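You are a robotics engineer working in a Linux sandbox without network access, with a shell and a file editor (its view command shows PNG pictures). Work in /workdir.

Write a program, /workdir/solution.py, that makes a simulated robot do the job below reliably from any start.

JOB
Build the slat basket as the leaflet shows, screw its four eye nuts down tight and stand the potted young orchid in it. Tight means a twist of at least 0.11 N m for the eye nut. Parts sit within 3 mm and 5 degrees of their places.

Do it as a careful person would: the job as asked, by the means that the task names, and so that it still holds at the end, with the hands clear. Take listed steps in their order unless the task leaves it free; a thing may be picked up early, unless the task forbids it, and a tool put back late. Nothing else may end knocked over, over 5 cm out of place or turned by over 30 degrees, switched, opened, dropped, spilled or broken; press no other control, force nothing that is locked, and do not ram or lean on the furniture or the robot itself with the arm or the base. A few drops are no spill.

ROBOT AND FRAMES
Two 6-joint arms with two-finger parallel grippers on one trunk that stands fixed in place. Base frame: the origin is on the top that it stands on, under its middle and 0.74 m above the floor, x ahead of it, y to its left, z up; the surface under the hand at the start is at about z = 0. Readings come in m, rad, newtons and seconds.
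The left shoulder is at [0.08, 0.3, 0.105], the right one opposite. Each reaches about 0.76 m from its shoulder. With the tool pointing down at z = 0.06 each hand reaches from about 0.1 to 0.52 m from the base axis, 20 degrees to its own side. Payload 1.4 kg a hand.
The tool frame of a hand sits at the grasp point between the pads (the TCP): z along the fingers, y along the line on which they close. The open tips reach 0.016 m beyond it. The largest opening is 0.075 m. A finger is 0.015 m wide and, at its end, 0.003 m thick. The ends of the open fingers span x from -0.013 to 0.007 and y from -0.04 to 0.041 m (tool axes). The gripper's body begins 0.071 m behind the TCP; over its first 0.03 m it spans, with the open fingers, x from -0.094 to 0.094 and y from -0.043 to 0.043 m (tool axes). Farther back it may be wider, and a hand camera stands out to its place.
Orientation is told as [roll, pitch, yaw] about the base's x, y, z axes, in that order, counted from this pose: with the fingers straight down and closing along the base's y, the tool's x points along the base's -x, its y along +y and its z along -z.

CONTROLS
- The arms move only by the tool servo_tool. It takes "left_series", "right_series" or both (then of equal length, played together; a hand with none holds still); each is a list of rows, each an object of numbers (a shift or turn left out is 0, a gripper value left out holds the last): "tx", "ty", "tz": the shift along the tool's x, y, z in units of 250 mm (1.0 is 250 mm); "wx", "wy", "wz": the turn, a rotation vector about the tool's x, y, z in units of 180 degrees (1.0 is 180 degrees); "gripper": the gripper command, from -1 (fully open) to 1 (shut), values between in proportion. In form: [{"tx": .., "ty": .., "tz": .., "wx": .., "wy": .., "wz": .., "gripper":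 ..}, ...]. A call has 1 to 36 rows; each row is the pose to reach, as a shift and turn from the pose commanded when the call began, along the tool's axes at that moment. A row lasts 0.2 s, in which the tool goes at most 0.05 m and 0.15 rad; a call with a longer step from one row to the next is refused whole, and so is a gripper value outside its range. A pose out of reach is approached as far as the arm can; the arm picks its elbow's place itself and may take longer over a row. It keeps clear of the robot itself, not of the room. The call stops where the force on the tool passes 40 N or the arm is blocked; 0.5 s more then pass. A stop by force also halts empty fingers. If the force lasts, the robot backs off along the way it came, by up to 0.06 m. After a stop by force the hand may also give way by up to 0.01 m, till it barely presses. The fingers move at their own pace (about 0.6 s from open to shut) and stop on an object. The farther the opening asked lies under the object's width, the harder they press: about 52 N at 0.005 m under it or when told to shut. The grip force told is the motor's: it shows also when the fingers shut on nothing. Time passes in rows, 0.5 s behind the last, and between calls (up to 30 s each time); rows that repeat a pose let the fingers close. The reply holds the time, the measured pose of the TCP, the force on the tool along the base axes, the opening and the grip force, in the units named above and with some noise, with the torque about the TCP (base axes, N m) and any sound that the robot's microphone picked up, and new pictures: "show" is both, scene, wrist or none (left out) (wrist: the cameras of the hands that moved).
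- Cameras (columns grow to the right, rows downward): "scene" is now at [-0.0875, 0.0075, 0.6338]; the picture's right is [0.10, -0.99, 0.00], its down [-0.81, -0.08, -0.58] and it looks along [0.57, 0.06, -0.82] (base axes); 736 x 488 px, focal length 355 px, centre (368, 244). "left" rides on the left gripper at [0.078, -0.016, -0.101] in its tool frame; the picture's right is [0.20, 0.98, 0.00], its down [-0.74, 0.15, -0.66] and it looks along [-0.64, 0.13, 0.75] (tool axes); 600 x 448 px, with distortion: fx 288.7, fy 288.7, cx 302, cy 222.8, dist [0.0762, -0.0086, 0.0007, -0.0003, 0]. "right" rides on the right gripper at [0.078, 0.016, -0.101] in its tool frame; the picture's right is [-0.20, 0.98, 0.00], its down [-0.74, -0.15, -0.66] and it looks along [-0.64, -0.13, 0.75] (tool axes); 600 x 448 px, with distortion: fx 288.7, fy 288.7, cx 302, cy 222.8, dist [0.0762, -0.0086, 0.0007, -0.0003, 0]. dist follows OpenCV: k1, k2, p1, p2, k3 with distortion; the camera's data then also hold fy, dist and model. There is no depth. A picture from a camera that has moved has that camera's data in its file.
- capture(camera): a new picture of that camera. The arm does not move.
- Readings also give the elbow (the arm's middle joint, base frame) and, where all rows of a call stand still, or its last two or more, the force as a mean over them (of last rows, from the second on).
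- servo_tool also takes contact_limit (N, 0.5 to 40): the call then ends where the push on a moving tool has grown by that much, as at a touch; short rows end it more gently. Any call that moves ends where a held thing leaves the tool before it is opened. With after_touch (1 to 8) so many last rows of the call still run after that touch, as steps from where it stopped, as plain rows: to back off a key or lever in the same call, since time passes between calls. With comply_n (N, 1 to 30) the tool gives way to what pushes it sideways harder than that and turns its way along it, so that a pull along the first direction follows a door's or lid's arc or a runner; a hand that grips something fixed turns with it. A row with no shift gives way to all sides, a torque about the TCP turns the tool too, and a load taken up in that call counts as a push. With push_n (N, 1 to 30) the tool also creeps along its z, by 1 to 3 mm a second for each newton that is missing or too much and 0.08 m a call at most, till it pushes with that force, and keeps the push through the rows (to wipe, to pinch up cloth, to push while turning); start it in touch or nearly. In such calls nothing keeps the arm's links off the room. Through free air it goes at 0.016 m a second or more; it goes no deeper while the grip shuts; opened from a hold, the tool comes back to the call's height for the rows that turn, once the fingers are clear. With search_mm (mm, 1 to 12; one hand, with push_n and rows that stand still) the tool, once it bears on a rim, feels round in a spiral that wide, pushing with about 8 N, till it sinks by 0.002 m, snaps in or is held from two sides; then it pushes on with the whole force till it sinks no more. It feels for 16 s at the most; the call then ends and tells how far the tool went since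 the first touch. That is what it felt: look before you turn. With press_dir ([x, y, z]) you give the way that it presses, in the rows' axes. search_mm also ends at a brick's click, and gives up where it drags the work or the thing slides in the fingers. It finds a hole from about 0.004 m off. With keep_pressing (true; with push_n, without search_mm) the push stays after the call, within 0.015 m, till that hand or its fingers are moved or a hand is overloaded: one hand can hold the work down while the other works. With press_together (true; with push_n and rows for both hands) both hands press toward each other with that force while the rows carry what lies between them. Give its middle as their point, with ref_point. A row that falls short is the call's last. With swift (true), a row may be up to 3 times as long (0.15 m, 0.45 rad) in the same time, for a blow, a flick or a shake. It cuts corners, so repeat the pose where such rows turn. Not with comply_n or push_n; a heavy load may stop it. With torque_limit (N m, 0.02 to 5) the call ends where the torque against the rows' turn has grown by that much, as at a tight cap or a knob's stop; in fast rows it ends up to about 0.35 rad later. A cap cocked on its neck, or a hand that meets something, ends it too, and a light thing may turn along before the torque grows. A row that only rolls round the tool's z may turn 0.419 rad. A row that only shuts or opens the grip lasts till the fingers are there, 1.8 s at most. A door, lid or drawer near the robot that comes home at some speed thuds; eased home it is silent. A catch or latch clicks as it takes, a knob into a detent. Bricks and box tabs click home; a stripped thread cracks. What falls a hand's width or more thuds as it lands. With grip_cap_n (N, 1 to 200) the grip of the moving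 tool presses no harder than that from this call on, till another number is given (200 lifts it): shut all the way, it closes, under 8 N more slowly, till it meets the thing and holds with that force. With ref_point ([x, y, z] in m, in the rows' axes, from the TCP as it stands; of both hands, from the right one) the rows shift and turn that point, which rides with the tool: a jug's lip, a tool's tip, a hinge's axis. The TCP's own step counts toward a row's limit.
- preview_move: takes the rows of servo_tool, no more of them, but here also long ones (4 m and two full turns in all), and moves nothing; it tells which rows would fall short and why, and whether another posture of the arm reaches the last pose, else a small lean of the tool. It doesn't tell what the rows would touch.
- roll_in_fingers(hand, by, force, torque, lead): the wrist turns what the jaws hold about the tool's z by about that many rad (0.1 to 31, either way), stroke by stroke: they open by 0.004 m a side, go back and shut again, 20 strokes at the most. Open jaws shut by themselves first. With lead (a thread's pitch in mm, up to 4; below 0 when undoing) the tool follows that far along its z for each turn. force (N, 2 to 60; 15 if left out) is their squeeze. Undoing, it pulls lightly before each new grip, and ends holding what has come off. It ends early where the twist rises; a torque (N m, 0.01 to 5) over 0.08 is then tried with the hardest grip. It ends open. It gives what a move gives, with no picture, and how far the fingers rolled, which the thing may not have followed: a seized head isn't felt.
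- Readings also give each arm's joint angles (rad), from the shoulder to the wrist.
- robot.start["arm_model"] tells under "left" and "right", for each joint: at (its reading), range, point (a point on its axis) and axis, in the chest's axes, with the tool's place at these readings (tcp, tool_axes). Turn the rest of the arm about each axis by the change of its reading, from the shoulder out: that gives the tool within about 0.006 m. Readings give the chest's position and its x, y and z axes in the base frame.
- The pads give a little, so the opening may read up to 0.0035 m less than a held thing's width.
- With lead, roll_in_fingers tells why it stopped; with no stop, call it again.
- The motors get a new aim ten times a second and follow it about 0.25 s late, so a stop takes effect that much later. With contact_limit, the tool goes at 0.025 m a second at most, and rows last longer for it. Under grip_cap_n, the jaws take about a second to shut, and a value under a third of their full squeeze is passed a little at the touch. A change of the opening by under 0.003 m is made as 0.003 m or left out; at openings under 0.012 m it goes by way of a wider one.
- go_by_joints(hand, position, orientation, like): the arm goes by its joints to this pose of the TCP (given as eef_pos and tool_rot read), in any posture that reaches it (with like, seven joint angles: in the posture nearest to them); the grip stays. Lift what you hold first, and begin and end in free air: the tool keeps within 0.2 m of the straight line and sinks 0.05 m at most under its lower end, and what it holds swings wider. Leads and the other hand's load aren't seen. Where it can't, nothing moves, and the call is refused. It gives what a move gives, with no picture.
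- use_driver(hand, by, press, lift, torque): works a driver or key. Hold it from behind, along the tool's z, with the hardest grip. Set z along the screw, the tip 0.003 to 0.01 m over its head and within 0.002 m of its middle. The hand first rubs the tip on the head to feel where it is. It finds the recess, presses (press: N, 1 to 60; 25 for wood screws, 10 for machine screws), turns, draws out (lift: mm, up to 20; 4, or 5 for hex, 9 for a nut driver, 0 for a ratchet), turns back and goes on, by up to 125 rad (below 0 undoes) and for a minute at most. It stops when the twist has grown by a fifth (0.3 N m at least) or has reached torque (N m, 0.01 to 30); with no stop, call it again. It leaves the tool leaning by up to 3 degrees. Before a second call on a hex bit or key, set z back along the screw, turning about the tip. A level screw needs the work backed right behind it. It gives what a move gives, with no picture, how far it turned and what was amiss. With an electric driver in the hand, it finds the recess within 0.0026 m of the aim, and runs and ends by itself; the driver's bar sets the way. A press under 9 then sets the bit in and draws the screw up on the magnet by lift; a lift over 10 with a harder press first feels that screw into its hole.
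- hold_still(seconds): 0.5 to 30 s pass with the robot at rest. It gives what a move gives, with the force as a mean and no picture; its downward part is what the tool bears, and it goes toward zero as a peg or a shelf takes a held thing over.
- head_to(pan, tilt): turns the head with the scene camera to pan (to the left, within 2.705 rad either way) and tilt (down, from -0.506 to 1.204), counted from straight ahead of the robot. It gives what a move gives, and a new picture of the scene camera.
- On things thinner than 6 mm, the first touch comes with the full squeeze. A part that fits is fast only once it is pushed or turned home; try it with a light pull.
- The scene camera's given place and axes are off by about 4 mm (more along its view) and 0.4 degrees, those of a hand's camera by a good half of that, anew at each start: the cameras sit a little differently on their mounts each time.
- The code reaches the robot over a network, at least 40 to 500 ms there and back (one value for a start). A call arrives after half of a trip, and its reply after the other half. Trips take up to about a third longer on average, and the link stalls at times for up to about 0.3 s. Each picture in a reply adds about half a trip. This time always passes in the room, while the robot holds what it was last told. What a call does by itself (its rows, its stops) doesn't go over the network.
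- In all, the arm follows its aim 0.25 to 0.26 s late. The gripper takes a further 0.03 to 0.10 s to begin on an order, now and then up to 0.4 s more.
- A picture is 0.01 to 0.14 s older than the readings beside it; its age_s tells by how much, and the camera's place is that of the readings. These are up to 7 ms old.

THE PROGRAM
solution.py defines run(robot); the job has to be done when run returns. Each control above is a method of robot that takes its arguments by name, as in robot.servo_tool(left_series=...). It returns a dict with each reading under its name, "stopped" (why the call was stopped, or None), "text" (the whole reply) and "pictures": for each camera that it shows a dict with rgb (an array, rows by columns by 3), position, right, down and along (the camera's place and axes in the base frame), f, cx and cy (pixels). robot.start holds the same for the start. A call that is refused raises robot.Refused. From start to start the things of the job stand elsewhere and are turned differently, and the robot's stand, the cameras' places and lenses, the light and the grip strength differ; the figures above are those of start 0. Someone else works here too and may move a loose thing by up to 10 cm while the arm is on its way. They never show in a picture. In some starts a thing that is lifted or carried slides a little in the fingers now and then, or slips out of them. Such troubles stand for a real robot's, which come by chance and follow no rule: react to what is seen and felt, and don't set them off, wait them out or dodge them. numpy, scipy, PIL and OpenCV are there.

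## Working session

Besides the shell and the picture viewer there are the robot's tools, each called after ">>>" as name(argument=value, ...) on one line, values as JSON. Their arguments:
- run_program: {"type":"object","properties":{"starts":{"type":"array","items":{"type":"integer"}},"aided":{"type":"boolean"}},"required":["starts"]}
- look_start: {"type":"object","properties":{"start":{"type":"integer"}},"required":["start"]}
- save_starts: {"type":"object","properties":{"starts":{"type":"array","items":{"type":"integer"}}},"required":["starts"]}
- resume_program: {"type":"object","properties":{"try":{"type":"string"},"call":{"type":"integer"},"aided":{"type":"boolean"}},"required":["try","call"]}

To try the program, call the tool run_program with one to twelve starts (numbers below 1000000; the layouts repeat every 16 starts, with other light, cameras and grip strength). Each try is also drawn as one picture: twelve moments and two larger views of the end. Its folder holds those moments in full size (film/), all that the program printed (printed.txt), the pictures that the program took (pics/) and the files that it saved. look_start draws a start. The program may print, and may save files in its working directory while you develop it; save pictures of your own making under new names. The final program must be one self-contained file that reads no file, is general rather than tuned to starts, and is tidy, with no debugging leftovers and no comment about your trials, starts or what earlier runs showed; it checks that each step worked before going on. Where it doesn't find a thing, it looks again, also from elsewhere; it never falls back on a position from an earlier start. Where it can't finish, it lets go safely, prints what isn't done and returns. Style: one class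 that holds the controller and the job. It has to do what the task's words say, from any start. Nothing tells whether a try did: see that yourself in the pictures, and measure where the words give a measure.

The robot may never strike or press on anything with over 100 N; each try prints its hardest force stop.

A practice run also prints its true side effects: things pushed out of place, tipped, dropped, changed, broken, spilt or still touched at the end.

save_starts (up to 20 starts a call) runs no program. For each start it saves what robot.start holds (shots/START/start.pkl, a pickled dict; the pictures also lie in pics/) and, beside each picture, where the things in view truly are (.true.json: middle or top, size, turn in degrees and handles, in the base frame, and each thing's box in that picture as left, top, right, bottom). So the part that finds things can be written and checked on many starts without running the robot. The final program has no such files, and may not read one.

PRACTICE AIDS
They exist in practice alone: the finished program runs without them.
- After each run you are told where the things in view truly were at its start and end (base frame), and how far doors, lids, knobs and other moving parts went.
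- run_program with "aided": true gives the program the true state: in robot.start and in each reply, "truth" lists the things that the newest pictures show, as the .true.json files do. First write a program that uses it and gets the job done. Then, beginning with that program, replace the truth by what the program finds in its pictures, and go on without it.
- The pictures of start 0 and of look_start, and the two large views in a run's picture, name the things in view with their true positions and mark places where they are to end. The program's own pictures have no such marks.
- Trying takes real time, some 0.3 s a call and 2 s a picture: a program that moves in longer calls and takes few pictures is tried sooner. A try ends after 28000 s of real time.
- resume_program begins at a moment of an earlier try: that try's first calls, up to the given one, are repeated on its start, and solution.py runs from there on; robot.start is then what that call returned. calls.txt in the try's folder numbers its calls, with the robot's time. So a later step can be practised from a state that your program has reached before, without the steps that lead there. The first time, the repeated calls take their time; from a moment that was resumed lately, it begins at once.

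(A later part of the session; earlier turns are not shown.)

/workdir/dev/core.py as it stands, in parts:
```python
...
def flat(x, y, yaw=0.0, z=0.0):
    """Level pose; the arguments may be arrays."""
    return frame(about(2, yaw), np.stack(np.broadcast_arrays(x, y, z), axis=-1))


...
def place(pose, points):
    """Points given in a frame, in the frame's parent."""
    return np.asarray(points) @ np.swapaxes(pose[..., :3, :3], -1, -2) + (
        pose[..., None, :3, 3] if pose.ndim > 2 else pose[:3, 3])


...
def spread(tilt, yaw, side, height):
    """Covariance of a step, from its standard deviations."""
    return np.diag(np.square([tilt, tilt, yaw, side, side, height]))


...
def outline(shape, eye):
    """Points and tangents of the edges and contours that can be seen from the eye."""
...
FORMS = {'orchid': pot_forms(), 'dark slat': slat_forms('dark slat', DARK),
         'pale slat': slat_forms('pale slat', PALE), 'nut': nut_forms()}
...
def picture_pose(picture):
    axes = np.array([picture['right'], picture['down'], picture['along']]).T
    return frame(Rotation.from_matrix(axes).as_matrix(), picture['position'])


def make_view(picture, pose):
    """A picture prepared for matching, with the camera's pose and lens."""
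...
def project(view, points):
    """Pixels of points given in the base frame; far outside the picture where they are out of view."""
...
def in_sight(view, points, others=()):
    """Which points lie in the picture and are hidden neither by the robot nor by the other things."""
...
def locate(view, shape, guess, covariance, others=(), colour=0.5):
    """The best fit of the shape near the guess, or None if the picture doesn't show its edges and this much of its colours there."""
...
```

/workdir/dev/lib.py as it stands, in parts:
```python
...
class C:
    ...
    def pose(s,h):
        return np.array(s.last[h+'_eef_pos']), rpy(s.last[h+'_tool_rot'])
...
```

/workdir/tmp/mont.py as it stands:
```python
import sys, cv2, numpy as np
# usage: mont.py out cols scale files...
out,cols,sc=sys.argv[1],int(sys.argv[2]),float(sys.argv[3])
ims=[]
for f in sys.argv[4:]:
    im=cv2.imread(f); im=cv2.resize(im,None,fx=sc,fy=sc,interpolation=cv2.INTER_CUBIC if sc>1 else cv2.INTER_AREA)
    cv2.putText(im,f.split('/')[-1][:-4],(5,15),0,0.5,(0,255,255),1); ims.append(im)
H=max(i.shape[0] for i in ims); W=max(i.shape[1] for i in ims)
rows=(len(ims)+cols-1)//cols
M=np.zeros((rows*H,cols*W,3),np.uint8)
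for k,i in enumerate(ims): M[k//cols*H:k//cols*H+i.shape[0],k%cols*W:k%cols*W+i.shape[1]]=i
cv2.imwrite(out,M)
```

>>> run_program(starts=[112,113,114,115,116,117])

```text
start 112: the program ran to its end; ended at 1813 s after 666 calls; force stops 2, the hardest at 41 N; side effects: none; picture: runs/052_start112/film.png
truly, at the start (base frame, m): slat basket floor middle [0.397, 0.096, 0.049], turned -84.0 degrees; dark slat middle [0.439, 0.286, 0.008], turned 101.0 degrees; dark slat middle [0.214, 0.275, 0.008], turned 33.0 degrees; pale slat middle [0.312, -0.229, 0.008], turned -72.0 degrees; pale slat middle [0.373, -0.075, 0.008], turned -89.0 degrees; dark slat middle [0.199, 0.096, 0.008], turned 154.0 degrees; pale slat middle [0.548, -0.231, 0.008], turned 99.0 degrees; pale slat middle [0.43, -0.075, 0.008], turned -101.0 degrees; potted young orchid middle [0.318, -0.052, 0.06], turned -171.0 degrees; eye nut middle [0.475, 0.428, 0.006], turned -69.0 degrees; eye nut middle [0.227, -0.006, 0.006], turned -111.0 degrees; eye nut middle [0.203, -0.136, 0.006], turned -34.0 degrees; eye nut middle [0.334, 0.26, 0.006], turned 179.0 degrees; blue mister middle [0.401, 0.512, 0.042], turned -90.0 degrees; blue mister middle [0.453, 0.512, 0.042], turned -90.0 degrees; red dripper middle [0.349, 0.512, 0.027], turned -90.0 degrees
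truly, at the end (base frame, m): slat basket floor middle [0.22, 0.124, 0.049], turned 3.0 degrees; dark slat middle [0.272, 0.127, 0.037], turned 94.0 degrees; dark slat middle [0.168, 0.121, 0.067], turned -87.0 degrees; pale slat middle [0.222, 0.072, 0.052], turned -177.0 degrees; pale slat middle [0.217, 0.176, 0.082], turned 3.0 degrees; dark slat middle [0.272, 0.127, 0.067], turned -87.0 degrees; dark slat middle [0.168, 0.121, 0.037], turned 93.0 degrees; pale slat middle [0.223, 0.072, 0.082], turned 3.0 degrees; pale slat middle [0.217, 0.176, 0.052], turned 3.0 degrees; potted young orchid middle [0.18, -0.124, 0.06], turned 152.0 degrees; eye nut middle [0.269, 0.179, 0.108], turned 30.0 degrees; eye nut middle [0.274, 0.075, 0.108], turned 34.0 degrees; eye nut middle [0.276, 0.2, 0.011], turned 103.0 degrees; eye nut middle [0.171, 0.069, 0.108], turned 179.0 degrees
Setback: the floor is not in the fingers.
Setback: the nut is not in the fingers.
Setback: the nut is not in the fingers.
Setback: there is no way to grip the nut.
Setback: a part is not to be found.
Setback: a part is not to be found.
Setback: there is no way to grip the nut.
Setback: a part is not to be found.
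Setback: a part is not to be found.
Setback: the nut is not where it was seen.
Setback: the nut is not where it was seen.
Setback: a part is not to be found.
Setback: the nut is not where it was seen.
Setback: the arm was stopped on its way.
Setback: the arm was stopped on its way.
Setback: the arm was stopped on its way.
Setback: the arm was stopped on its way.
Setback: the arm was stopped on its way.
Setback: the arm was stopped on its way.
Not done: 1 x orchid to put in, 1 x nut to put in.

start 113: the program ran to its end; ended at 1375 s after 592 calls; force stops 1, the hardest at 41 N; side effects: none; picture: runs/052_start113/film.png
truly, at the start (base frame, m): slat basket floor middle [0.189, -0.007, 0.049], turned 163.0 degrees; dark slat middle [0.235, 0.338, 0.008], turned 172.0 degrees; dark slat middle [0.368, 0.209, 0.008], turned -86.0 degrees; pale slat middle [0.565, -0.272, 0.008], turned -47.0 degrees; pale slat middle [0.382, -0.149, 0.008], turned -91.0 degrees; dark slat middle [0.449, 0.225, 0.008], turned -86.0 degrees; dark slat middle [0.575, 0.324, 0.008], turned 17.0 degrees; pale slat middle [0.255, -0.198, 0.008], turned -112.0 degrees; pale slat middle [0.464, -0.088, 0.008], turned -39.0 degrees; potted young orchid middle [0.331, -0.034, 0.06], turned -89.0 degrees; eye nut middle [0.361, 0.355, 0.006], turned -105.0 degrees; eye nut middle [0.498, 0.015, 0.006], turned 96.0 degrees; eye nut middle [0.383, 0.046, 0.006], turned -148.0 degrees; eye nut middle [0.329, -0.149, 0.006], turned 66.0 degrees; blue mister middle [0.401, 0.462, 0.042], turned -90.0 degrees; blue mister middle [0.453, 0.462, 0.042], turned -90.0 degrees
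truly, at the end (base frame, m): slat basket floor middle [0.219, 0.073, 0.049], turned 90.0 degrees; dark slat middle [0.219, 0.125, 0.067], turned 180.0 degrees; dark slat middle [0.219, 0.125, 0.037], turned 0.0 degrees; pale slat middle [0.167, 0.073, 0.082], turned 90.0 degrees; pale slat middle [0.271, 0.073, 0.082], turned -91.0 degrees; dark slat middle [0.218, 0.022, 0.037], turned 180.0 degrees; dark slat middle [0.218, 0.021, 0.067], turned 0.0 degrees; pale slat middle [0.167, 0.073, 0.052], turned -90.0 degrees; pale slat middle [0.27, 0.073, 0.052], turned 90.0 degrees; potted young orchid middle [0.217, 0.075, 0.09], turned -118.0 degrees; eye nut middle [0.271, 0.125, 0.108], turned -155.0 degrees; eye nut middle [0.27, 0.021, 0.108], turned 20.0 degrees; eye nut middle [0.167, 0.126, 0.108], turned 169.0 degrees; eye nut middle [0.166, 0.022, 0.108], turned 130.0 degrees
The basket is built and the orchid stands in it.

start 114: the program ran to its end; ended at 1508 s after 686 calls; force stops 0; side effects: none; picture: runs/052_start114/film.png
truly, at the start (base frame, m): slat basket floor middle [0.374, -0.171, 0.049], turned 87.0 degrees; dark slat middle [0.17, 0.088, 0.008], turned 175.0 degrees; dark slat middle [0.239, -0.022, 0.008], turned -139.0 degrees; pale slat middle [0.521, -0.565, 0.008], turned 150.0 degrees; pale slat middle [0.172, -0.21, 0.008], turned 94.0 degrees; dark slat middle [0.365, 0.136, 0.008], turned 148.0 degrees; dark slat middle [0.505, 0.045, 0.008], turned 81.0 degrees; pale slat middle [0.473, -0.46, 0.008], turned -178.0 degrees; pale slat middle [0.385, -0.38, 0.008], turned -11.0 degrees; potted young orchid middle [0.33, -0.56, 0.06], turned -160.0 degrees; eye nut middle [0.423, -0.009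, 0.006], turned 55.0 degrees; eye nut middle [0.327, 0.041, 0.006], turned 9.0 degrees; eye nut middle [0.343, -0.305, 0.006], turned -101.0 degrees; eye nut middle [0.547, -0.405, 0.006], turned -115.0 degrees; blue mister middle [0.401, 0.262, 0.042], turned -90.0 degrees; blue mister middle [0.453, 0.318, 0.042], turned -90.0 degrees
truly, at the end (base frame, m): slat basket floor middle [0.216, -0.019, 0.049], turned 89.0 degrees; dark slat middle [0.215, -0.071, 0.067], turned 179.0 degrees; dark slat middle [0.217, 0.033, 0.037], turned 0.0 degrees; pale slat middle [0.164, -0.018, 0.082], turned -90.0 degrees; pale slat middle [0.268, -0.019, 0.082], turned -90.0 degrees; dark slat middle [0.215, -0.07, 0.037], turned 179.0 degrees; dark slat middle [0.217, 0.033, 0.067], turned 179.0 degrees; pale slat middle [0.268, -0.02, 0.052], turned -91.0 degrees; pale slat middle [0.164, -0.018, 0.052], turned 89.0 degrees; potted young orchid middle [0.214, -0.021, 0.09], turned -31.0 degrees; eye nut middle [0.269, 0.033, 0.108], turned -160.0 degrees; eye nut middle [0.268, -0.071, 0.108], turned -74.0 degrees; eye nut middle [0.165, 0.034, 0.108], turned 141.0 degrees; eye nut middle [0.164, -0.07, 0.108], turned -71.0 degrees
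Setback: the dark slat is not in the fingers.
Setback: the dark slat is not in the fingers.
Setback: the dark slat is not in the fingers.
Setback: the pale slat is not in the fingers.
Setback: the pale slat is not in the fingers.
The basket is built and the orchid stands in it.

start 115: the program ran to its end; ended at 1393 s after 558 calls; force stops 0; side effects: none; picture: runs/052_start115/film.png
truly, at the start (base frame, m): slat basket floor middle [0.431, 0.081, 0.049], turned -138.0 degrees; dark slat middle [0.334, 0.272, 0.008], turned 38.0 degrees; dark slat middle [0.465, 0.303, 0.008], turned 81.0 degrees; pale slat middle [0.365, -0.315, 0.008], turned -73.0 degrees; pale slat middle [0.38, -0.14, 0.008], turned -88.0 degrees; dark slat middle [0.215, 0.034, 0.008], turned -27.0 degrees; dark slat middle [0.192, 0.228, 0.008], turned -68.0 degrees; pale slat middle [0.443, -0.178, 0.008], turned -90.0 degrees; pale slat middle [0.493, -0.147, 0.008], turned -103.0 degrees; potted young orchid middle [0.222, -0.324, 0.06], turned -70.0 degrees; eye nut middle [0.185, 0.12, 0.006], turned -133.0 degrees; eye nut middle [0.314, -0.065, 0.006], turned -114.0 degrees; eye nut middle [0.264, -0.156, 0.006], turned -93.0 degrees; eye nut middle [0.151, -0.195, 0.006], turned 165.0 degrees; blue mister middle [0.401, 0.462, 0.042], turned -90.0 degrees; blue mister middle [0.453, 0.462, 0.042], turned -90.0 degrees
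truly, at the end (base frame, m): slat basket floor middle [0.226, 0.009, 0.049], turned 67.0 degrees; dark slat middle [0.206, -0.039, 0.037], turned -23.0 degrees; dark slat middle [0.246, 0.057, 0.067], turned -23.0 degrees; pale slat middle [0.179, 0.029, 0.052], turned 67.0 degrees; pale slat middle [0.274, -0.011, 0.052], turned -113.0 degrees; dark slat middle [0.246, 0.057, 0.037], turned -23.0 degrees; dark slat middle [0.207, -0.039, 0.067], turned -24.0 degrees; pale slat middle [0.178, 0.029, 0.082], turned -113.0 degrees; pale slat middle [0.274, -0.012, 0.082], turned -113.0 degrees; potted young orchid middle [0.226, 0.008, 0.09], turned -78.0 degrees; eye nut middle [0.294, 0.036, 0.108], turned -167.0 degrees; eye nut middle [0.254, -0.059, 0.108], turned 120.0 degrees; eye nut middle [0.198, 0.077, 0.108], turned -16.0 degrees; eye nut middle [0.158, -0.019, 0.108], turned -64.0 degrees
The basket is built and the orchid stands in it.

start 116: the program ran to its end; ended at 1294 s after 580 calls; force stops 0; side effects: none; picture: runs/052_start116/film.png
truly, at the start (base frame, m): slat basket floor middle [0.385, 0.14, 0.049], turned -80.0 degrees; dark slat middle [0.334, 0.369, 0.008], turned -86.0 degrees; dark slat middle [0.375, 0.247, 0.008], turned 175.0 degrees; pale slat middle [0.209, 0.03, 0.008], turned 128.0 degrees; pale slat middle [0.111, -0.115, 0.008], turned 139.0 degrees; dark slat middle [0.456, 0.383, 0.008], turned -86.0 degrees; dark slat middle [0.503, 0.334, 0.008], turned 100.0 degrees; pale slat middle [0.443, -0.227, 0.008], turned 113.0 degrees; pale slat middle [0.449, 0.006, 0.008], turned -24.0 degrees; potted young orchid middle [0.328, -0.227, 0.06], turned -163.0 degrees; eye nut middle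 [0.225, 0.135, 0.006], turned -138.0 degrees; eye nut middle [0.147, 0.135, 0.006], turned -66.0 degrees; eye nut middle [0.192, 0.217, 0.006], turned -152.0 degrees; blue mister middle [0.401, 0.562, 0.042], turned -90.0 degrees; slat basket leaflet middle [0.644, 0.15, 0.133], turned -90.0 degrees; blue mister middle [0.453, 0.562, 0.042], turned -90.0 degrees
truly, at the end (base frame, m): slat basket floor middle [0.233, -0.083, 0.049], turned -103.0 degrees; dark slat middle [0.221, -0.134, 0.037], turned 168.0 degrees; dark slat middle [0.244, -0.033, 0.037], turned 167.0 degrees; pale slat middle [0.182, -0.072, 0.052], turned 77.0 degrees; pale slat middle [0.283, -0.095, 0.052], turned 77.0 degrees; dark slat middle [0.244, -0.033, 0.067], turned 168.0 degrees; dark slat middle [0.221, -0.134, 0.067], turned 167.0 degrees; pale slat middle [0.182, -0.072, 0.082], turned -103.0 degrees; pale slat middle [0.283, -0.095, 0.082], turned 78.0 degrees; potted young orchid middle [0.233, -0.084, 0.09], turned -145.0 degrees; eye nut middle [0.272, -0.145, 0.108], turned 100.0 degrees; eye nut middle [0.193, -0.021, 0.108], turned 12.0 degrees; eye nut middle [0.295, -0.044, 0.108], turned 115.0 degrees; eye nut middle [0.171, -0.123, 0.108], turned 116.0 degrees
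The basket is built and the orchid stands in it.

start 117: the program ran to its end; ended at 1428 s after 566 calls; force stops 0; side effects: none; picture: runs/052_start117/film.png
truly, at the start (base frame, m): slat basket floor middle [0.166, 0.022, 0.049], turned -6.0 degrees; dark slat middle [0.197, 0.422, 0.008], turned 140.0 degrees; dark slat middle [0.424, 0.38, 0.008], turned -104.0 degrees; pale slat middle [0.188, -0.112, 0.008], turned -176.0 degrees; pale slat middle [0.492, 0.106, 0.008], turned 102.0 degrees; dark slat middle [0.341, 0.084, 0.008], turned 94.0 degrees; dark slat middle [0.481, 0.282, 0.008], turned -85.0 degrees; pale slat middle [0.258, 0.208, 0.008], turned 157.0 degrees; pale slat middle [0.595, -0.044, 0.008], turned -180.0 degrees; potted young orchid middle [0.551, -0.201, 0.06], turned 7.0 degrees; eye nut middle [0.283, 0.106, 0.006], turned 163.0 degrees; eye nut middle [0.318, 0.332, 0.006], turned 142.0 degrees; eye nut middle [0.267, -0.203, 0.006], turned -75.0 degrees; eye nut middle [0.43, -0.176, 0.006], turned 76.0 degrees; slat basket leaflet middle [0.641, 0.218, 0.133], turned -91.0 degrees; blue mister middle [0.453, 0.562, 0.042], turned -90.0 degrees
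truly, at the end (base frame, m): slat basket floor middle [0.225, -0.011, 0.049], turned -93.0 degrees; dark slat middle [0.222, -0.063, 0.067], turned 177.0 degrees; dark slat middle [0.227, 0.041, 0.037], turned 177.0 degrees; pale slat middle [0.277, -0.013, 0.052], turned -93.0 degrees; pale slat middle [0.173, -0.009, 0.052], turned 87.0 degrees; dark slat middle [0.227, 0.041, 0.067], turned 177.0 degrees; dark slat middle [0.222, -0.063, 0.037], turned -3.0 degrees; pale slat middle [0.174, -0.008, 0.082], turned 87.0 degrees; pale slat middle [0.276, -0.013, 0.082], turned -93.0 degrees; potted young orchid middle [0.225, -0.011, 0.09], turned 47.0 degrees; eye nut middle [0.279, 0.039, 0.108], turned 21.0 degrees; eye nut middle [0.175, 0.044, 0.108], turned 7.0 degrees; eye nut middle [0.274, -0.065, 0.108], turned -55.0 degrees; eye nut middle [0.17, -0.06, 0.108], turned -59.0 degrees
Setback: the nut is not in the fingers.
The basket is built and the orchid stands in it.
```

```bash
cd /workdir; for s in 112 113 114 115 116 117; do d=runs/052_start$s; echo $s $(stat -c %y $d/solution.py | cut -c12-19) $(stat -c %y $d/film.png | cut -c12-19) $(ls $d | tr '\n' ' '); done; for s in 100 101 102 103 104 105 106 107 108 109 110 111; do d=runs/048_start$s; echo $s $(stat -c %y $d/solution.py | cut -c12-19) $(stat -c %y $d/film.png | cut -c12-19) $(ls $d/pics | wc -l); done; cat tmp/mk.out | cut -c1-250; uptime
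```

```text
112 20:52:31 00:00:00 calls.txt film film.png pics printed.txt solution.py
113 20:52:30 00:00:00 calls.txt film film.png pics printed.txt solution.py
114 20:52:32 00:00:00 calls.txt film film.png pics printed.txt solution.py
115 20:52:53 00:00:00 calls.txt film film.png pics printed.txt solution.py
116 20:52:34 00:00:00 calls.txt film film.png pics printed.txt solution.py
117 20:52:48 00:00:00 calls.txt film film.png pics printed.txt solution.py
100 19:12:11 00:00:00 288
101 19:12:16 00:00:00 328
102 19:11:45 00:00:00 360
103 19:12:15 00:00:00 316
104 19:12:43 00:00:00 276
105 19:11:49 00:00:00 302
106 19:12:10 00:00:00 274
107 19:12:38 00:00:00 282
108 19:12:40 00:00:00 294
109 19:12:43 00:00:00 298
110 19:11:44 00:00:00 302
111 19:11:49 00:00:00 388
0 cpu 26 sim 556 calls 281 pics 104 site(0.23,0.12,0;5.3s) R:p8.0*v L:n~14.0*v L:n~14.9*v
1 cpu 111 sim 505 calls 262 pics 98 site(0.20,0.09,105;27.4s) L:n~11.5v L:n~16.3*v
2 cpu 96 sim 577 calls 290 pics 107 site(0.22,-0.09,75;22.7s)
3 cpu 55 sim 534 calls 266 pics 101 site(0.22,-0.09,75;14.8s) L:n6.5v
4 cpu 64 sim 558 calls 283 pics 104 site(0.23,0.00,90;12.4s) L:n~14.9*v
5 cpu 55 sim 552 calls 282 pics 104 site(0.20,-0.09,60;13.1s) R:p9.0*v
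6 cpu 52 sim 606 calls 297 pics 107 site(0.25,0.12,0;10.7s) R:p6.3v R:p7.4*v R:n~9.1v R:n~15.1*v
7 cpu 53 sim 619 calls 313 pics 113 site(0.28,0.12,135;8.7s) R:p6.2v R:p6.3*v
8 cpu 22 sim 560 calls 278 pics 104 site(0.22,-0.06,60;4.7s) L:n~9.4v
9 cpu 131 sim 641 calls 321 pics 116 site(0.23,-0.12,75;8.3s) L:d6.9v L:d7.0v
10 cpu 89 sim 547 calls 280 pics 104 site(0.22,-0.09,60;43.0s) L:n~14.3*v R:n~16.2*v
11 cpu 57 sim 546 calls 283 pics 104 site(0.25,-0.03,105;11.8s) L:d9.2*v R:n~14.1*v
12 cpu 69 sim 599 calls 292 pics 107 site(0.22,0.06,120;18.4s)
13 cpu 59 sim 571 calls 293 pics 107 site(0.22,-0.03,90;15.4s) L:d7.0*v L:n~10.5v
14 cpu 59 sim 613 calls 299 pics 110 site(0.22,0.06,120;16.0s) R:n~14.6*v
15 cpu 44 sim 565 calls 271 pics 101 site(0.25,-0.03,15;8.9s) L:n~20.9*v
 21:45:23 up 21:42,  0 users,  load average: 0.08, 0.22, 0.51
```

View /workdir/runs/052_start112/film.png

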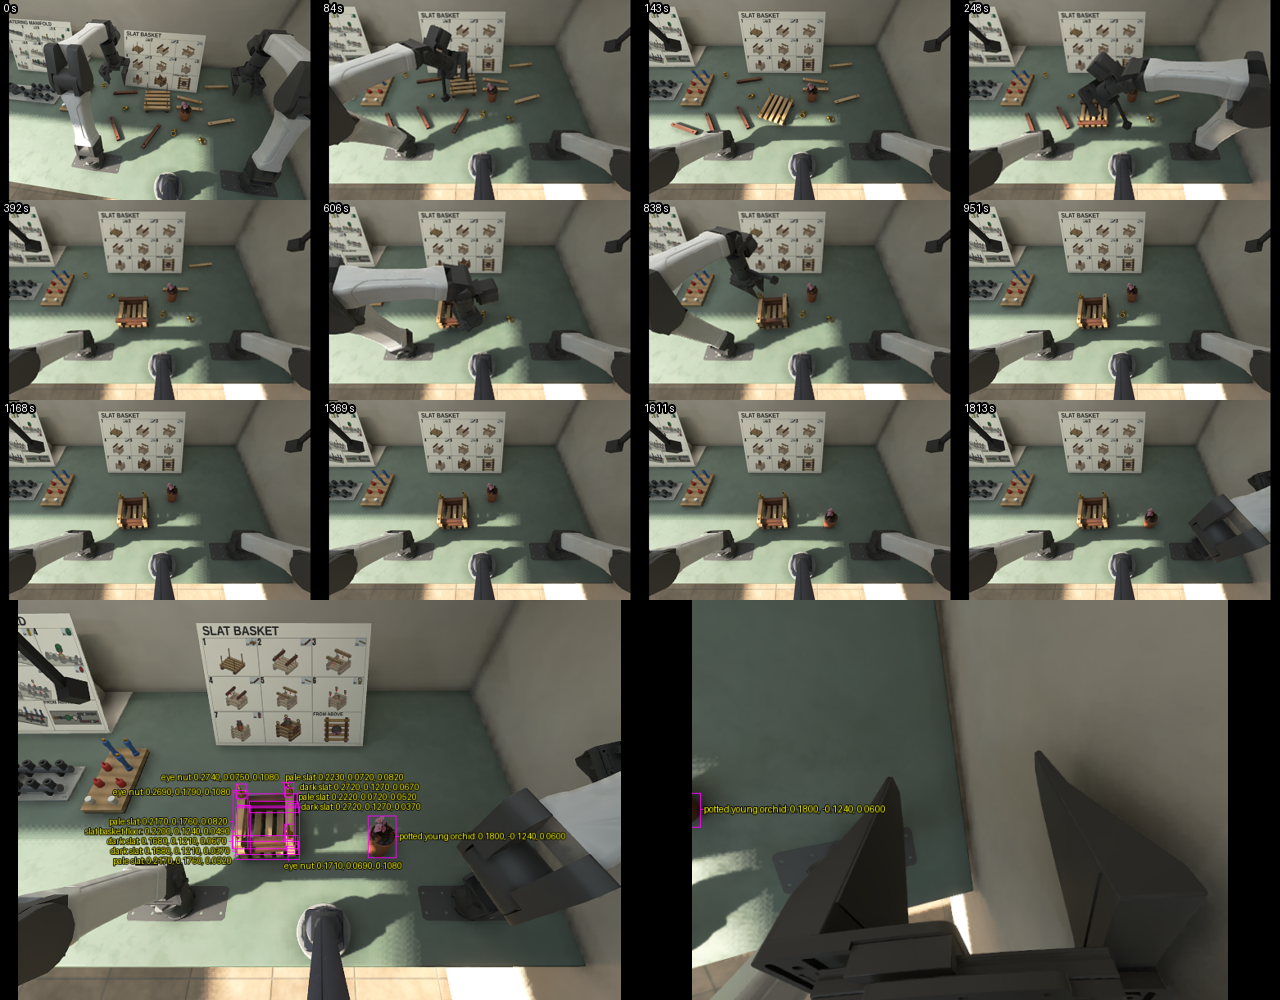

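View /workdir/runs/052_start114/film.png

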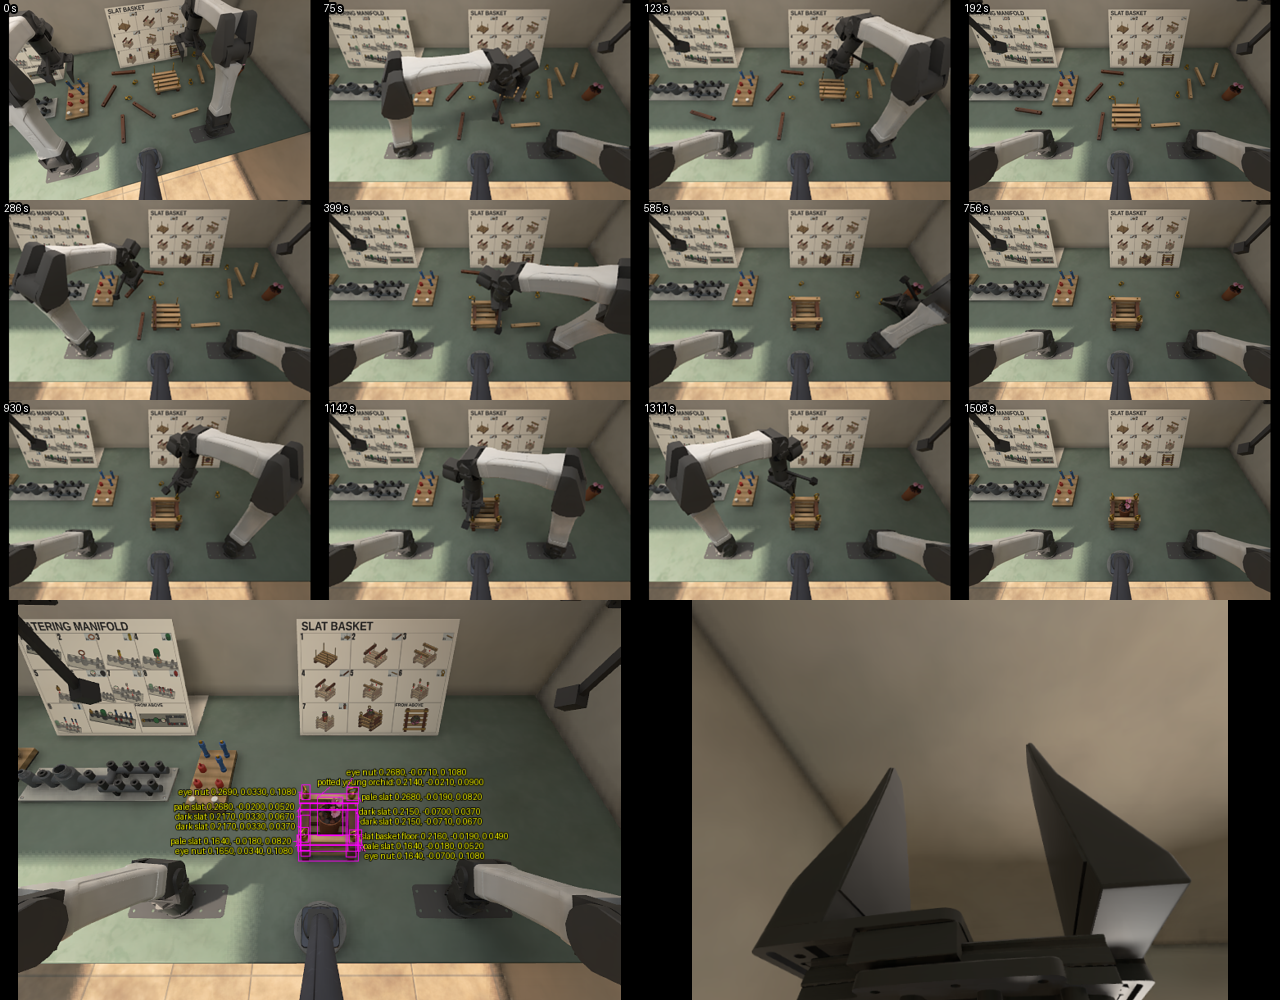

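```bash
cd /workdir; tail -22 runs/052_start112/calls.txt | cut -c1-200; grep -n "left the tool\|thud" runs/052_start112/calls.txt | cut -c1-200; cat src/o_plan.py; ls runs/052_start114/pics/*.png | tail -12
```

```text
645 1738.9 s servo_tool
646 1742.5 s servo_tool
647 1747.8 s servo_tool
648 1753.6 s servo_tool
649 1761.5 s servo_tool
650 1763.7 s servo_tool
651 1766.3 s servo_tool
652 1768.1 s servo_tool
653 1773.4 s servo_tool
654 1778.1 s servo_tool
655 1786.0 s servo_tool
656 1793.8 s servo_tool
657 1798.3 s servo_tool
658 1804.2 s servo_tool
659 1806.5 s servo_tool
660 1807.4 s servo_tool
661 1808.2 s servo_tool
662 1809.1 s servo_tool
663 1809.9 s servo_tool
664 1810.7 s servo_tool
665 1811.9 s servo_tool
666 1813.1 s servo_tool
    # ------------------------------------------------------------ finding room

    def field(self, things=None, table=0.0, extra=()):
        """Height maps of the fixtures, the robot's feet and these things, grown by each of the margins.
        These are kept a little narrower when the job has long been at a standstill."""
        heights = np.maximum(self.fixtures, np.float32(table))
        for x, top in ((0, 0.12), (-0.03, 0.22), (-0.06, 0.6)):  # the head's column leans back
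            stamp(heights, 0.055 * BALL + (x, 0, top))
        for arm in self.arms.values():
            stamp(heights, arm.foot + 0.055 * BALL + 0.1 * UP)
            stamp(heights, arm.foot + np.sign(BALL) * [0.035, 0.1, 0.003])
        things = self.things() if things is None else things
        for shape, pose in [*((thing.shape, thing.pose) for thing in things), *extra]:
            for piece in shape.pieces:
                stamp(heights, place(pose, piece))
        margins = [margin - min(MARGINS) * (self.idle > PATIENCE / 2) for margin in MARGINS]
        return [cv2.dilate(heights + np.float32(margin) * (heights > 0), disc(margin)) for margin in margins]

    def crowding(self, hand, angles, opening, field, load=None):
        """The cost of how near hand, arm and load come to other things in these postures."""
        tool, joints = forward(self.arms[hand], angles)
        carried = [PALM] + [(FINGER_EDGES + [0, opening / 2, 0]) * [1, side, 1] for side in (-1, 1)]
        if load:
            carried.append(place(load.held, np.vstack(load.shape.pieces)))
        links = (joints[:, 1:, None] + 0.045 * BALL[BALL[:, 2] <= 0]).reshape(len(angles), 36, 3)
        return closeness(np.concatenate([place(tool, np.vstack(carried)), links], axis=1), field)

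    def rate(self, hand, poses, opening=0.0, field=None, spare=0.0):
        """The cost of tool poses: for being near the arm's limits, the other arm's foot or a pose that has
        failed, for folding, stretching or swinging the arm far, and for being crowded. It is infinite out
        of reach, or within the angle that the joints are to have to spare."""
        arm = self.arms[hand]
        angles, margins = inverse(arm, poses)
        reached = margins > spare + max(0.05 - 0.01 * self.idle, 0.005)
        own, other = (apart(poses, frame(EYE, arm.foot * [1, side, 1])) for side in (1, -1))
        excess = np.stack([angles[..., 2] - 2.35, abs(angles[..., 0]) - 1.6, own - 0.45, 0.17 - other], axis=-1)
        costs = np.where(reached, 0.08 / np.maximum(margins, 0.05) + np.maximum(excess, 0) @ [15, 5, 10, 250], np.inf)
        for failed in arm.shunned:
            costs += 4 * (norm((poses - failed) * [1, 1, 1, 6], axis=(-2, -1)) < 0.45)
        if field is not None:
            costs[reached] += self.crowding(hand, angles[reached], opening, field)
        return costs

    def ladder(self, hand, pose):
        """Heights and joint angles of steps up from a pose, with the tool leaned outward and drawn in or
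        out no more than its reach demands."""
        arm = self.arms[hand]
        outward = unit((pose[:3, 3] - arm.base) * [1, 1, 0])
        lean, draw = (values.ravel() for values in np.meshgrid(np.arange(0, 1, 0.04), np.arange(-0.15, 0.3, 0.01)))
        heights, rungs = [pose[2, 3]], [inverse(arm, pose)[0]]
        for lift in np.arange(0.02, 0.3 - pose[2, 3], 0.02):
            steps = np.c_[np.outer(lean, np.cross(outward, UP)), lift * UP - np.outer(draw, outward)]
            angles, margins = inverse(arm, nudge(pose, steps))
            costs = np.where(margins > 0.03, lean + 6 * abs(draw), np.inf)
            if np.isfinite(costs.min()):
                heights.append(pose[2, 3] + lift)
                rungs.append(angles[costs.argmin()])
        return np.array(heights), np.array(rungs)

    def travel(self, hand, goal, opening=None, look=False):
        """Go to a pose, or with None to the parking posture, as low as whatever stands in between allows."""
        arm, field, ways = self.arms[hand], self.field(table=0.001), []

        def crowding(angles):
            return self.crowding(hand, angles, max(self.opening(hand), opening or 0), field, arm.load)

        if goal is not None:
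            self.park(HANDS[hand == HANDS[0]])
        ladders = self.ladder(hand, self.tool(hand)), (np.ones(1), PARKED[None]) if goal is None else self.ladder(hand, goal)
        for height in np.arange(0.04, 0.32, 0.02):
            up, down = (rungs[:np.searchsorted(heights, height) + 1] for heights, rungs in ladders)
            across = crowding(np.linspace(up[-1], down[-1], 40))
            leaving, nearing = ((costs - np.minimum.accumulate(costs)).max() for costs in map(crowding, (up, down)))
            ways.append((across.max() + 4 * across.mean() + leaving + nearing + 2 * height, leaving, up[1:], down[::-1]))
        cost, leaving, up, down = min(ways, key=lambda way: way[0])
        if goal is not None and cost - leaving > BLOCKED and self.idle < PATIENCE / 2:
            arm.shunned.append(goal)
            raise Setback('there is no free way to a pose')
        rows = self.rows_along(hand, np.vstack([up, down]), np.r_[[0.7] * len(up), 1, [0.7] * (len(down) - 1)], arm.aim)
        arm.parked = False
        self.arrive(hand, rows + rows[-1:] * look, opening=opening, after=len(rows) // 2, look=look)
        arm.parked = goal is None

    def park(self, hand):
        if not self.arms[hand].parked:
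            self.travel(hand, None)

    # ------------------------------------------------------------ choosing

    def ways(self, kind):
        """The places that a thing of this kind can take next, and for each the poses that it has to pass."""
        if kind == 'floor':
            return [None, None], np.array([self.site @ flat(0, 0, flip, [0, 0.03]) for flip in (0, np.pi)])
        places, poses = zip(*ways_in(kind, self.basket.seats, self.basket.nuts))
        return places, self.site @ np.array(poses)

    def way_costs(self, hand, holds, poses, opening, field):
        """The cost of each way for each hold."""
        return self.rate(hand, poses @ inv(holds)[:, None, None], opening, field).mean(2)

    def picking_costs(self, hand, form, poses, field):
        """By pose and grip: the cost of getting the hand round a thing, and of not seeing it from above it."""
        tools = poses[:, None] @ form.grips
        hovers = raised(tools, form.hovers[0])
        middles, eyes = place(poses, [form.middle]), (hovers @ self.arms[hand].mount)[..., :3, 3]
        unseen = 6 * screened(middles, eyes, field[0]) + 3 * screened(middles, eyes, field[1] - 0.007)
        return form.costs + self.rate(hand, tools, form.opening, field) + self.rate(hand, hovers) / 2 + unseen

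    def grip_costs(self, form, poses, field):
        """By hand, pose and grip: the cost of picking a thing up there, and of getting it to its place from that hold."""
        costs, beside = [], None if form.becomes else self.field([part for part in self.parts if part.form is not form])
        for hand in HANDS:
            after = np.where(form.fit, 0.0, DETOUR)
            if form.becomes:
                after += DETOUR
            else:
                way = self.way_costs(hand, form.holds[form.fit], self.ways(form.kind)[1], form.width + 0.012, beside)
                after[form.fit] = np.minimum(way.min(1), DETOUR)
            costs.append(after + 0.3 * self.arms[hand].parked + self.picking_costs(hand, form, poses, field))
        return np.array(costs)

    def choose_grip(self, things):
        """The hand, thing and grip that cost least, of those that the robot's own body leaves room for.
        If all are hemmed in, a neighbour of theirs is chosen."""
        neighbours = [part for part in self.parts if 0 < min(apart(part.pose, thing.pose) for thing in things) < 0.16]
        for group in (things, neighbours):
            fields = [self.field(self.things(but=thing)) for thing in group]
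            options = [(cost + extra, spare, HANDS[side], thing, form, grip)
                       for thing, field in zip(group, fields) for form in thing.form.kin
                       for (side, _, grip), cost in np.ndenumerate(self.grip_costs(form, thing.pose[None], field))
                       if cost < BLOCKED for extra, spare in ((0, 0.012), (10, 0.003))]
            for _, spare, hand, thing, form, grip in sorted(options, key=lambda option: option[0])[:120]:
                if self.clears_body(hand, thing.pose @ form.grips[grip], spare):
                    thing.form = form
                    return hand, thing, grip
        for thing in things:
            self.dismiss(thing)
        raise Setback(f'there is no way to grip the {things[0].form.kind}')

    def clears_body(self, hand, pose, spare):
        """Ask the robot whether a hand can come down to a pose, and go this far to all sides of it,
        without meeting its body."""
        arm = self.arms[hand]
        self.park(HANDS[hand == HANDS[0]])
        down = self.ladder(hand, pose)[1][4::-1]
        around = inverse(arm, frame(EYE, spare * about(2, np.arange(6) * np.pi / 3)[:, :, 0]) @ pose)[0]
        angles = np.vstack([np.linspace(self.angles(hand), PARKED, 6)[1:], np.linspace(PARKED, down[0], 8)[1:-1], down, around])
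        reply = self.call('preview_move', **{hand + '_series': as_rows(arm.aim, self.motor_poses(hand, angles))})
        return "robot's body" not in reply['text']

    def choose_way(self, hand, kind):
        """The place that the load is to take and its pose there (in the site's frame); None if it
        isn't of this kind, or if the hand can't get it there from this hold."""
        load = self.arms[hand].load
        if load.form.kind != kind or load.form.becomes or not load.form.fit[load.grip]:
            return None
        places, poses = self.ways(load.form.kind)
        costs = self.way_costs(hand, load.held[None], poses, load.form.width + 0.012, self.field(self.parts))[0]
        return (places[costs.argmin()], inv(self.site) @ poses[costs.argmin(), 0]) if costs.min() < 2 * DETOUR else None

    def choose_spot(self, hand):
        """A clear spot for the load from which it is easy to go on: the form it will rest in, its
        foot, and its pose as it is let go."""
        load, rng = self.arms[hand].load, np.random.default_rng(0)
        tipped = load.form.becomes and load.form.fit[load.grip]
        form, releases = (load.form.becomes, load.form.release) if tipped else (load.form, load.form.rest[None])
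        field = self.field(extra=[(BUILT, self.site)])
        feet = flat(*rng.uniform((0.05, -0.55, 0), (0.55, 0.55, 2 * np.pi), (4000, 3)).T)
        costs = 2 * closeness(place(feet @ form.rest, np.vstack(form.shape.pieces)), field)
        costs += np.where(apart(feet, load.pose) < 0.12, 3, apart(feet, self.tool(hand)))
        costs += 12 * (apart(feet, self.site) < 1.1 * form.berth) + 2 * (apart(feet, flat(0, 0)) < 0.22)
        costs += 2.5 * (apart(np.linspace(self.tool(hand), feet, 8)[2:], self.site).min(0) < 0.1)  # not across the basket
        feet, costs = feet[costs < 12], costs[costs < 12]
        tools = raised(feet[:, None] @ releases @ inv(load.held), 0.003)
        putting = self.rate(hand, tools, load.form.opening, field) + self.rate(hand, raised(tools, 0.03)) / 2
        costs += putting.min(1)
        few = np.argsort(costs + rng.uniform(0, 3, len(costs)))[:200]
        costs = costs[few] + self.grip_costs(form, feet[few] @ form.rest, field).min((0, 2))
        if not costs.min(initial=np.inf) < BLOCKED + DETOUR:
            raise Setback(f'there is no room for the {form.kind}')
        best = few[costs.argmin()]
        return form, feet[best], feet[best] @ releases[putting[best].argmin()]

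    def in_the_way(self, site):
        """The parts that lie where the basket would stand, or where the hands need room, or that its walls
        would make hard to grip."""
        fields = self.field([], extra=[(BUILT, site)]), self.field([])

        def hindrance(part):
            form, points = part.form, place(inv(site) @ part.pose, np.vstack(part.shape.pieces))
            walled, free = (min((self.picking_costs(hand, form, part.pose[None], field) + DETOUR * ~form.fit).min() for hand in HANDS)
                            for field in fields)
            under = (abs(points[:, :2]).max(1) < LENGTH / 2 + 0.022).any()
            return under or apart(part.pose, site) < form.berth or walled > free + DETOUR + 1

        return [part for part in self.parts if apart(part.pose, site) < 0.3 and hindrance(part)]

    def choose_site(self):
        """Where to build: there the arms reach all seats and rods well, and little has to be moved."""
        x, y, yaw = (values.ravel() for values in np.meshgrid(
            np.arange(0.2, 0.29, 0.015), np.arange(-0.12, 0.13, 0.03), np.arange(0, np.pi, np.pi / 12)))
        sites, field = np.concatenate([self.basket.pose[None], flat(x, y, yaw)]), self.field([])
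        costs = np.r_[0, np.full(len(x), 3.0)] + closeness(place(sites, np.vstack(FLOOR.shape.pieces)), field)
        costs += sum(3 * (apart(sites, part.pose) < part.form.berth) + 1.5 * (apart(sites, part.pose) < 0.11) for part in self.parts)
        for kind, (form, *_) in reversed(FORMS.items()):
            ways, holds = ways_in(kind, [], []), form.holds[form.fit & (form.costs < 0.2)]
            holds = holds[np.unique(holds[:, :3, 2].round(2), axis=0, return_index=True)[1]]
            for spot in {spot for spot, _ in ways}:
                poses = np.array([poses for where, poses in ways if where == spot][::1 + (len(ways) > 20)])
                tools = sites[:, None, None, None] @ (poses @ inv(holds)[:, None, None])
                each = np.array([self.rate(hand, tools, form.width, field, 0.05).mean(3).min((1, 2)) for hand in HANDS])
                costs += np.minimum(each.min(0), 20) + 0.25 * np.minimum(each.max(0), 3)
                sites, costs = sites[costs < costs.min() + 10], costs[costs < costs.min() + 10]
        return sites[min(np.argsort(costs)[:20], key=lambda best: costs[best] + len(self.in_the_way(sites[best])))]
runs/052_start114/pics/714_right.png
runs/052_start114/pics/715_right.png
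runs/052_start114/pics/716_right.png
runs/052_start114/pics/718_right.png
runs/052_start114/pics/719_right.png
runs/052_start114/pics/723_right.png
runs/052_start114/pics/724_right.png
runs/052_start114/pics/729_right.png
runs/052_start114/pics/734_right.png
runs/052_start114/pics/736_right.png
runs/052_start114/pics/737_right.png
runs/052_start114/pics/738_right.png
```

```bash
cd /workdir; cat > tmp/pc.py <<'E'
import sys,json,glob; sys.path.insert(0,'dev')
import core as C, numpy as np, cv2
from PIL import Image
from numpy.linalg import inv
def load(f):
    d=json.load(open(f[:-4]+'.json')); d['rgb']=np.array(Image.open(f).convert('RGB')); return d
R={'114':((.2165,-.0185,89),(-2.5,-2.5)),'113':((.2185,.0735,90),(-1.5,1.5))}
tiles=[]
for s in sys.argv[1:]:
    (x,y,a),tr=R[s]
    for f in sorted(glob.glob(f'runs/052_start{s}/pics/*[tl].png'))[-6:]:
        p=load(f); v=C.make_view(p,C.picture_pose(p))
        fits=[C.locate(v,C.BUILT,C.flat(x,y,np.radians(a)),C.spread(0.05,0.05,0.012,0.008))]
        b=fits[0]
        if not b: print(f,'no basket'); continue
        pot=C.FORMS['orchid'][0].shape; due=b.pose@C.flat(0,0,0,C.FLOOR_TOP)
        fit=C.locate(v,pot,due,C.spread(0.004,0.001,0.003,0.0005),[(C.BUILT,b.pose)])
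        free=C.locate(v,pot,due,C.spread(0.03,0.001,0.004,0.003),[(C.BUILT,b.pose)])
        print(s,f[-13:],'b e%.2f c%.2f'%(b.edges,b.colour),'pot',fit and ((fit.pose-due)[:3,3]*1000).round(1),fit and (fit.count,round(fit.edges,2)),'free',free and ((free.pose-due)[:3,3]*1000).round(1),'true',tr,'cam',(v.pose[:3,3]-b.pose[:3,3]).round(2))
        im=cv2.resize(p['rgb'][...,::-1].copy(),None,fx=2,fy=2)
        if fit:
            pts,_=C.outline(pot,C.place(inv(fit.pose),v.pose[:3,3])); pts=C.place(fit.pose,pts); pts=pts[C.in_sight(v,pts,[(C.BUILT,b.pose)])]
            for q in C.project(v,pts)*2+0.5: cv2.circle(im,tuple(int(t) for t in q),1,(0,255,255),-1)
        c=(C.project(v,C.place(due,np.array([[0,0,0.05]])))[0]*2).astype(int); im=cv2.copyMakeBorder(im,250,250,250,250,0)
        tiles.append(im[c[1]:c[1]+500,c[0]:c[0]+500])
tiles+= [0*tiles[0]]*(-len(tiles)%3)
cv2.imwrite('tmp/m.png',np.vstack([np.hstack(tiles[i:i+3]) for i in range(0,len(tiles),3)]))
E
timeout 100 python3 tmp/pc.py 114; python3 tmp/mont.py tmp/m2.png 3 0.8 $(ls runs/052_start112/pics/*.png | tail -6); ls runs/052_start112/pics/*.png | tail -40 | xargs -n1 basename | tr '\n' ' '
```

```text
114 724_right.png b e0.64 c0.74 pot None None free None true (-2.5, -2.5) cam [-0.07 -0.08  0.26]
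114 729_right.png b e0.57 c0.71 pot [ 1.7  2.2 -0.1] (68, np.float64(0.93)) free [ 0.9  1.5 -0.2] true (-2.5, -2.5) cam [-0.07 -0.08  0.16]
114 734_right.png b e0.57 c0.71 pot [-0.7 -1.2  0.1] (58, np.float64(0.93)) free [-1.5 -2.   0. ] true (-2.5, -2.5) cam [-0.07 -0.09  0.16]
114 736_right.png b e0.54 c0.71 pot [-2.8 -2.2  0. ] (71, np.float64(0.94)) free [-2.2 -2.2 -0.1] true (-2.5, -2.5) cam [-0.07 -0.09  0.18]
114 737_right.png b e0.53 c0.64 pot [-1.4 -1.6 -0.4] (73, np.float64(0.96)) free [-1.6 -1.7 -0.6] true (-2.5, -2.5) cam [-0.07 -0.09  0.2 ]
114 738_right.png b e0.53 c0.61 pot [-1.5 -1.6 -0.4] (71, np.float64(0.93)) free [-1.7 -1.9 -0.7] true (-2.5, -2.5) cam [-0.07 -0.08  0.22]
659_right.png 660_right.png 661_right.png 662_right.png 663_right.png 664_right.png 666_scene.png 667_left.png 668_left.png 669_left.png 670_left.png 671_left.png 673_right.png 674_right.png 675_right.png 676_right.png 677_right.png 678_right.png 679_right.png 680_right.png 682_left.png 684_left.png 686_left.png 688_left.png 690_scene.png 691_left.png 692_left.png 693_left.png 695_left.png 696_left.png 697_left.png 699_right.png 701_right.png 702_right.png 703_right.png 705_left.png 706_left.png 707_left.png 709_right.png 711_right.png 
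```

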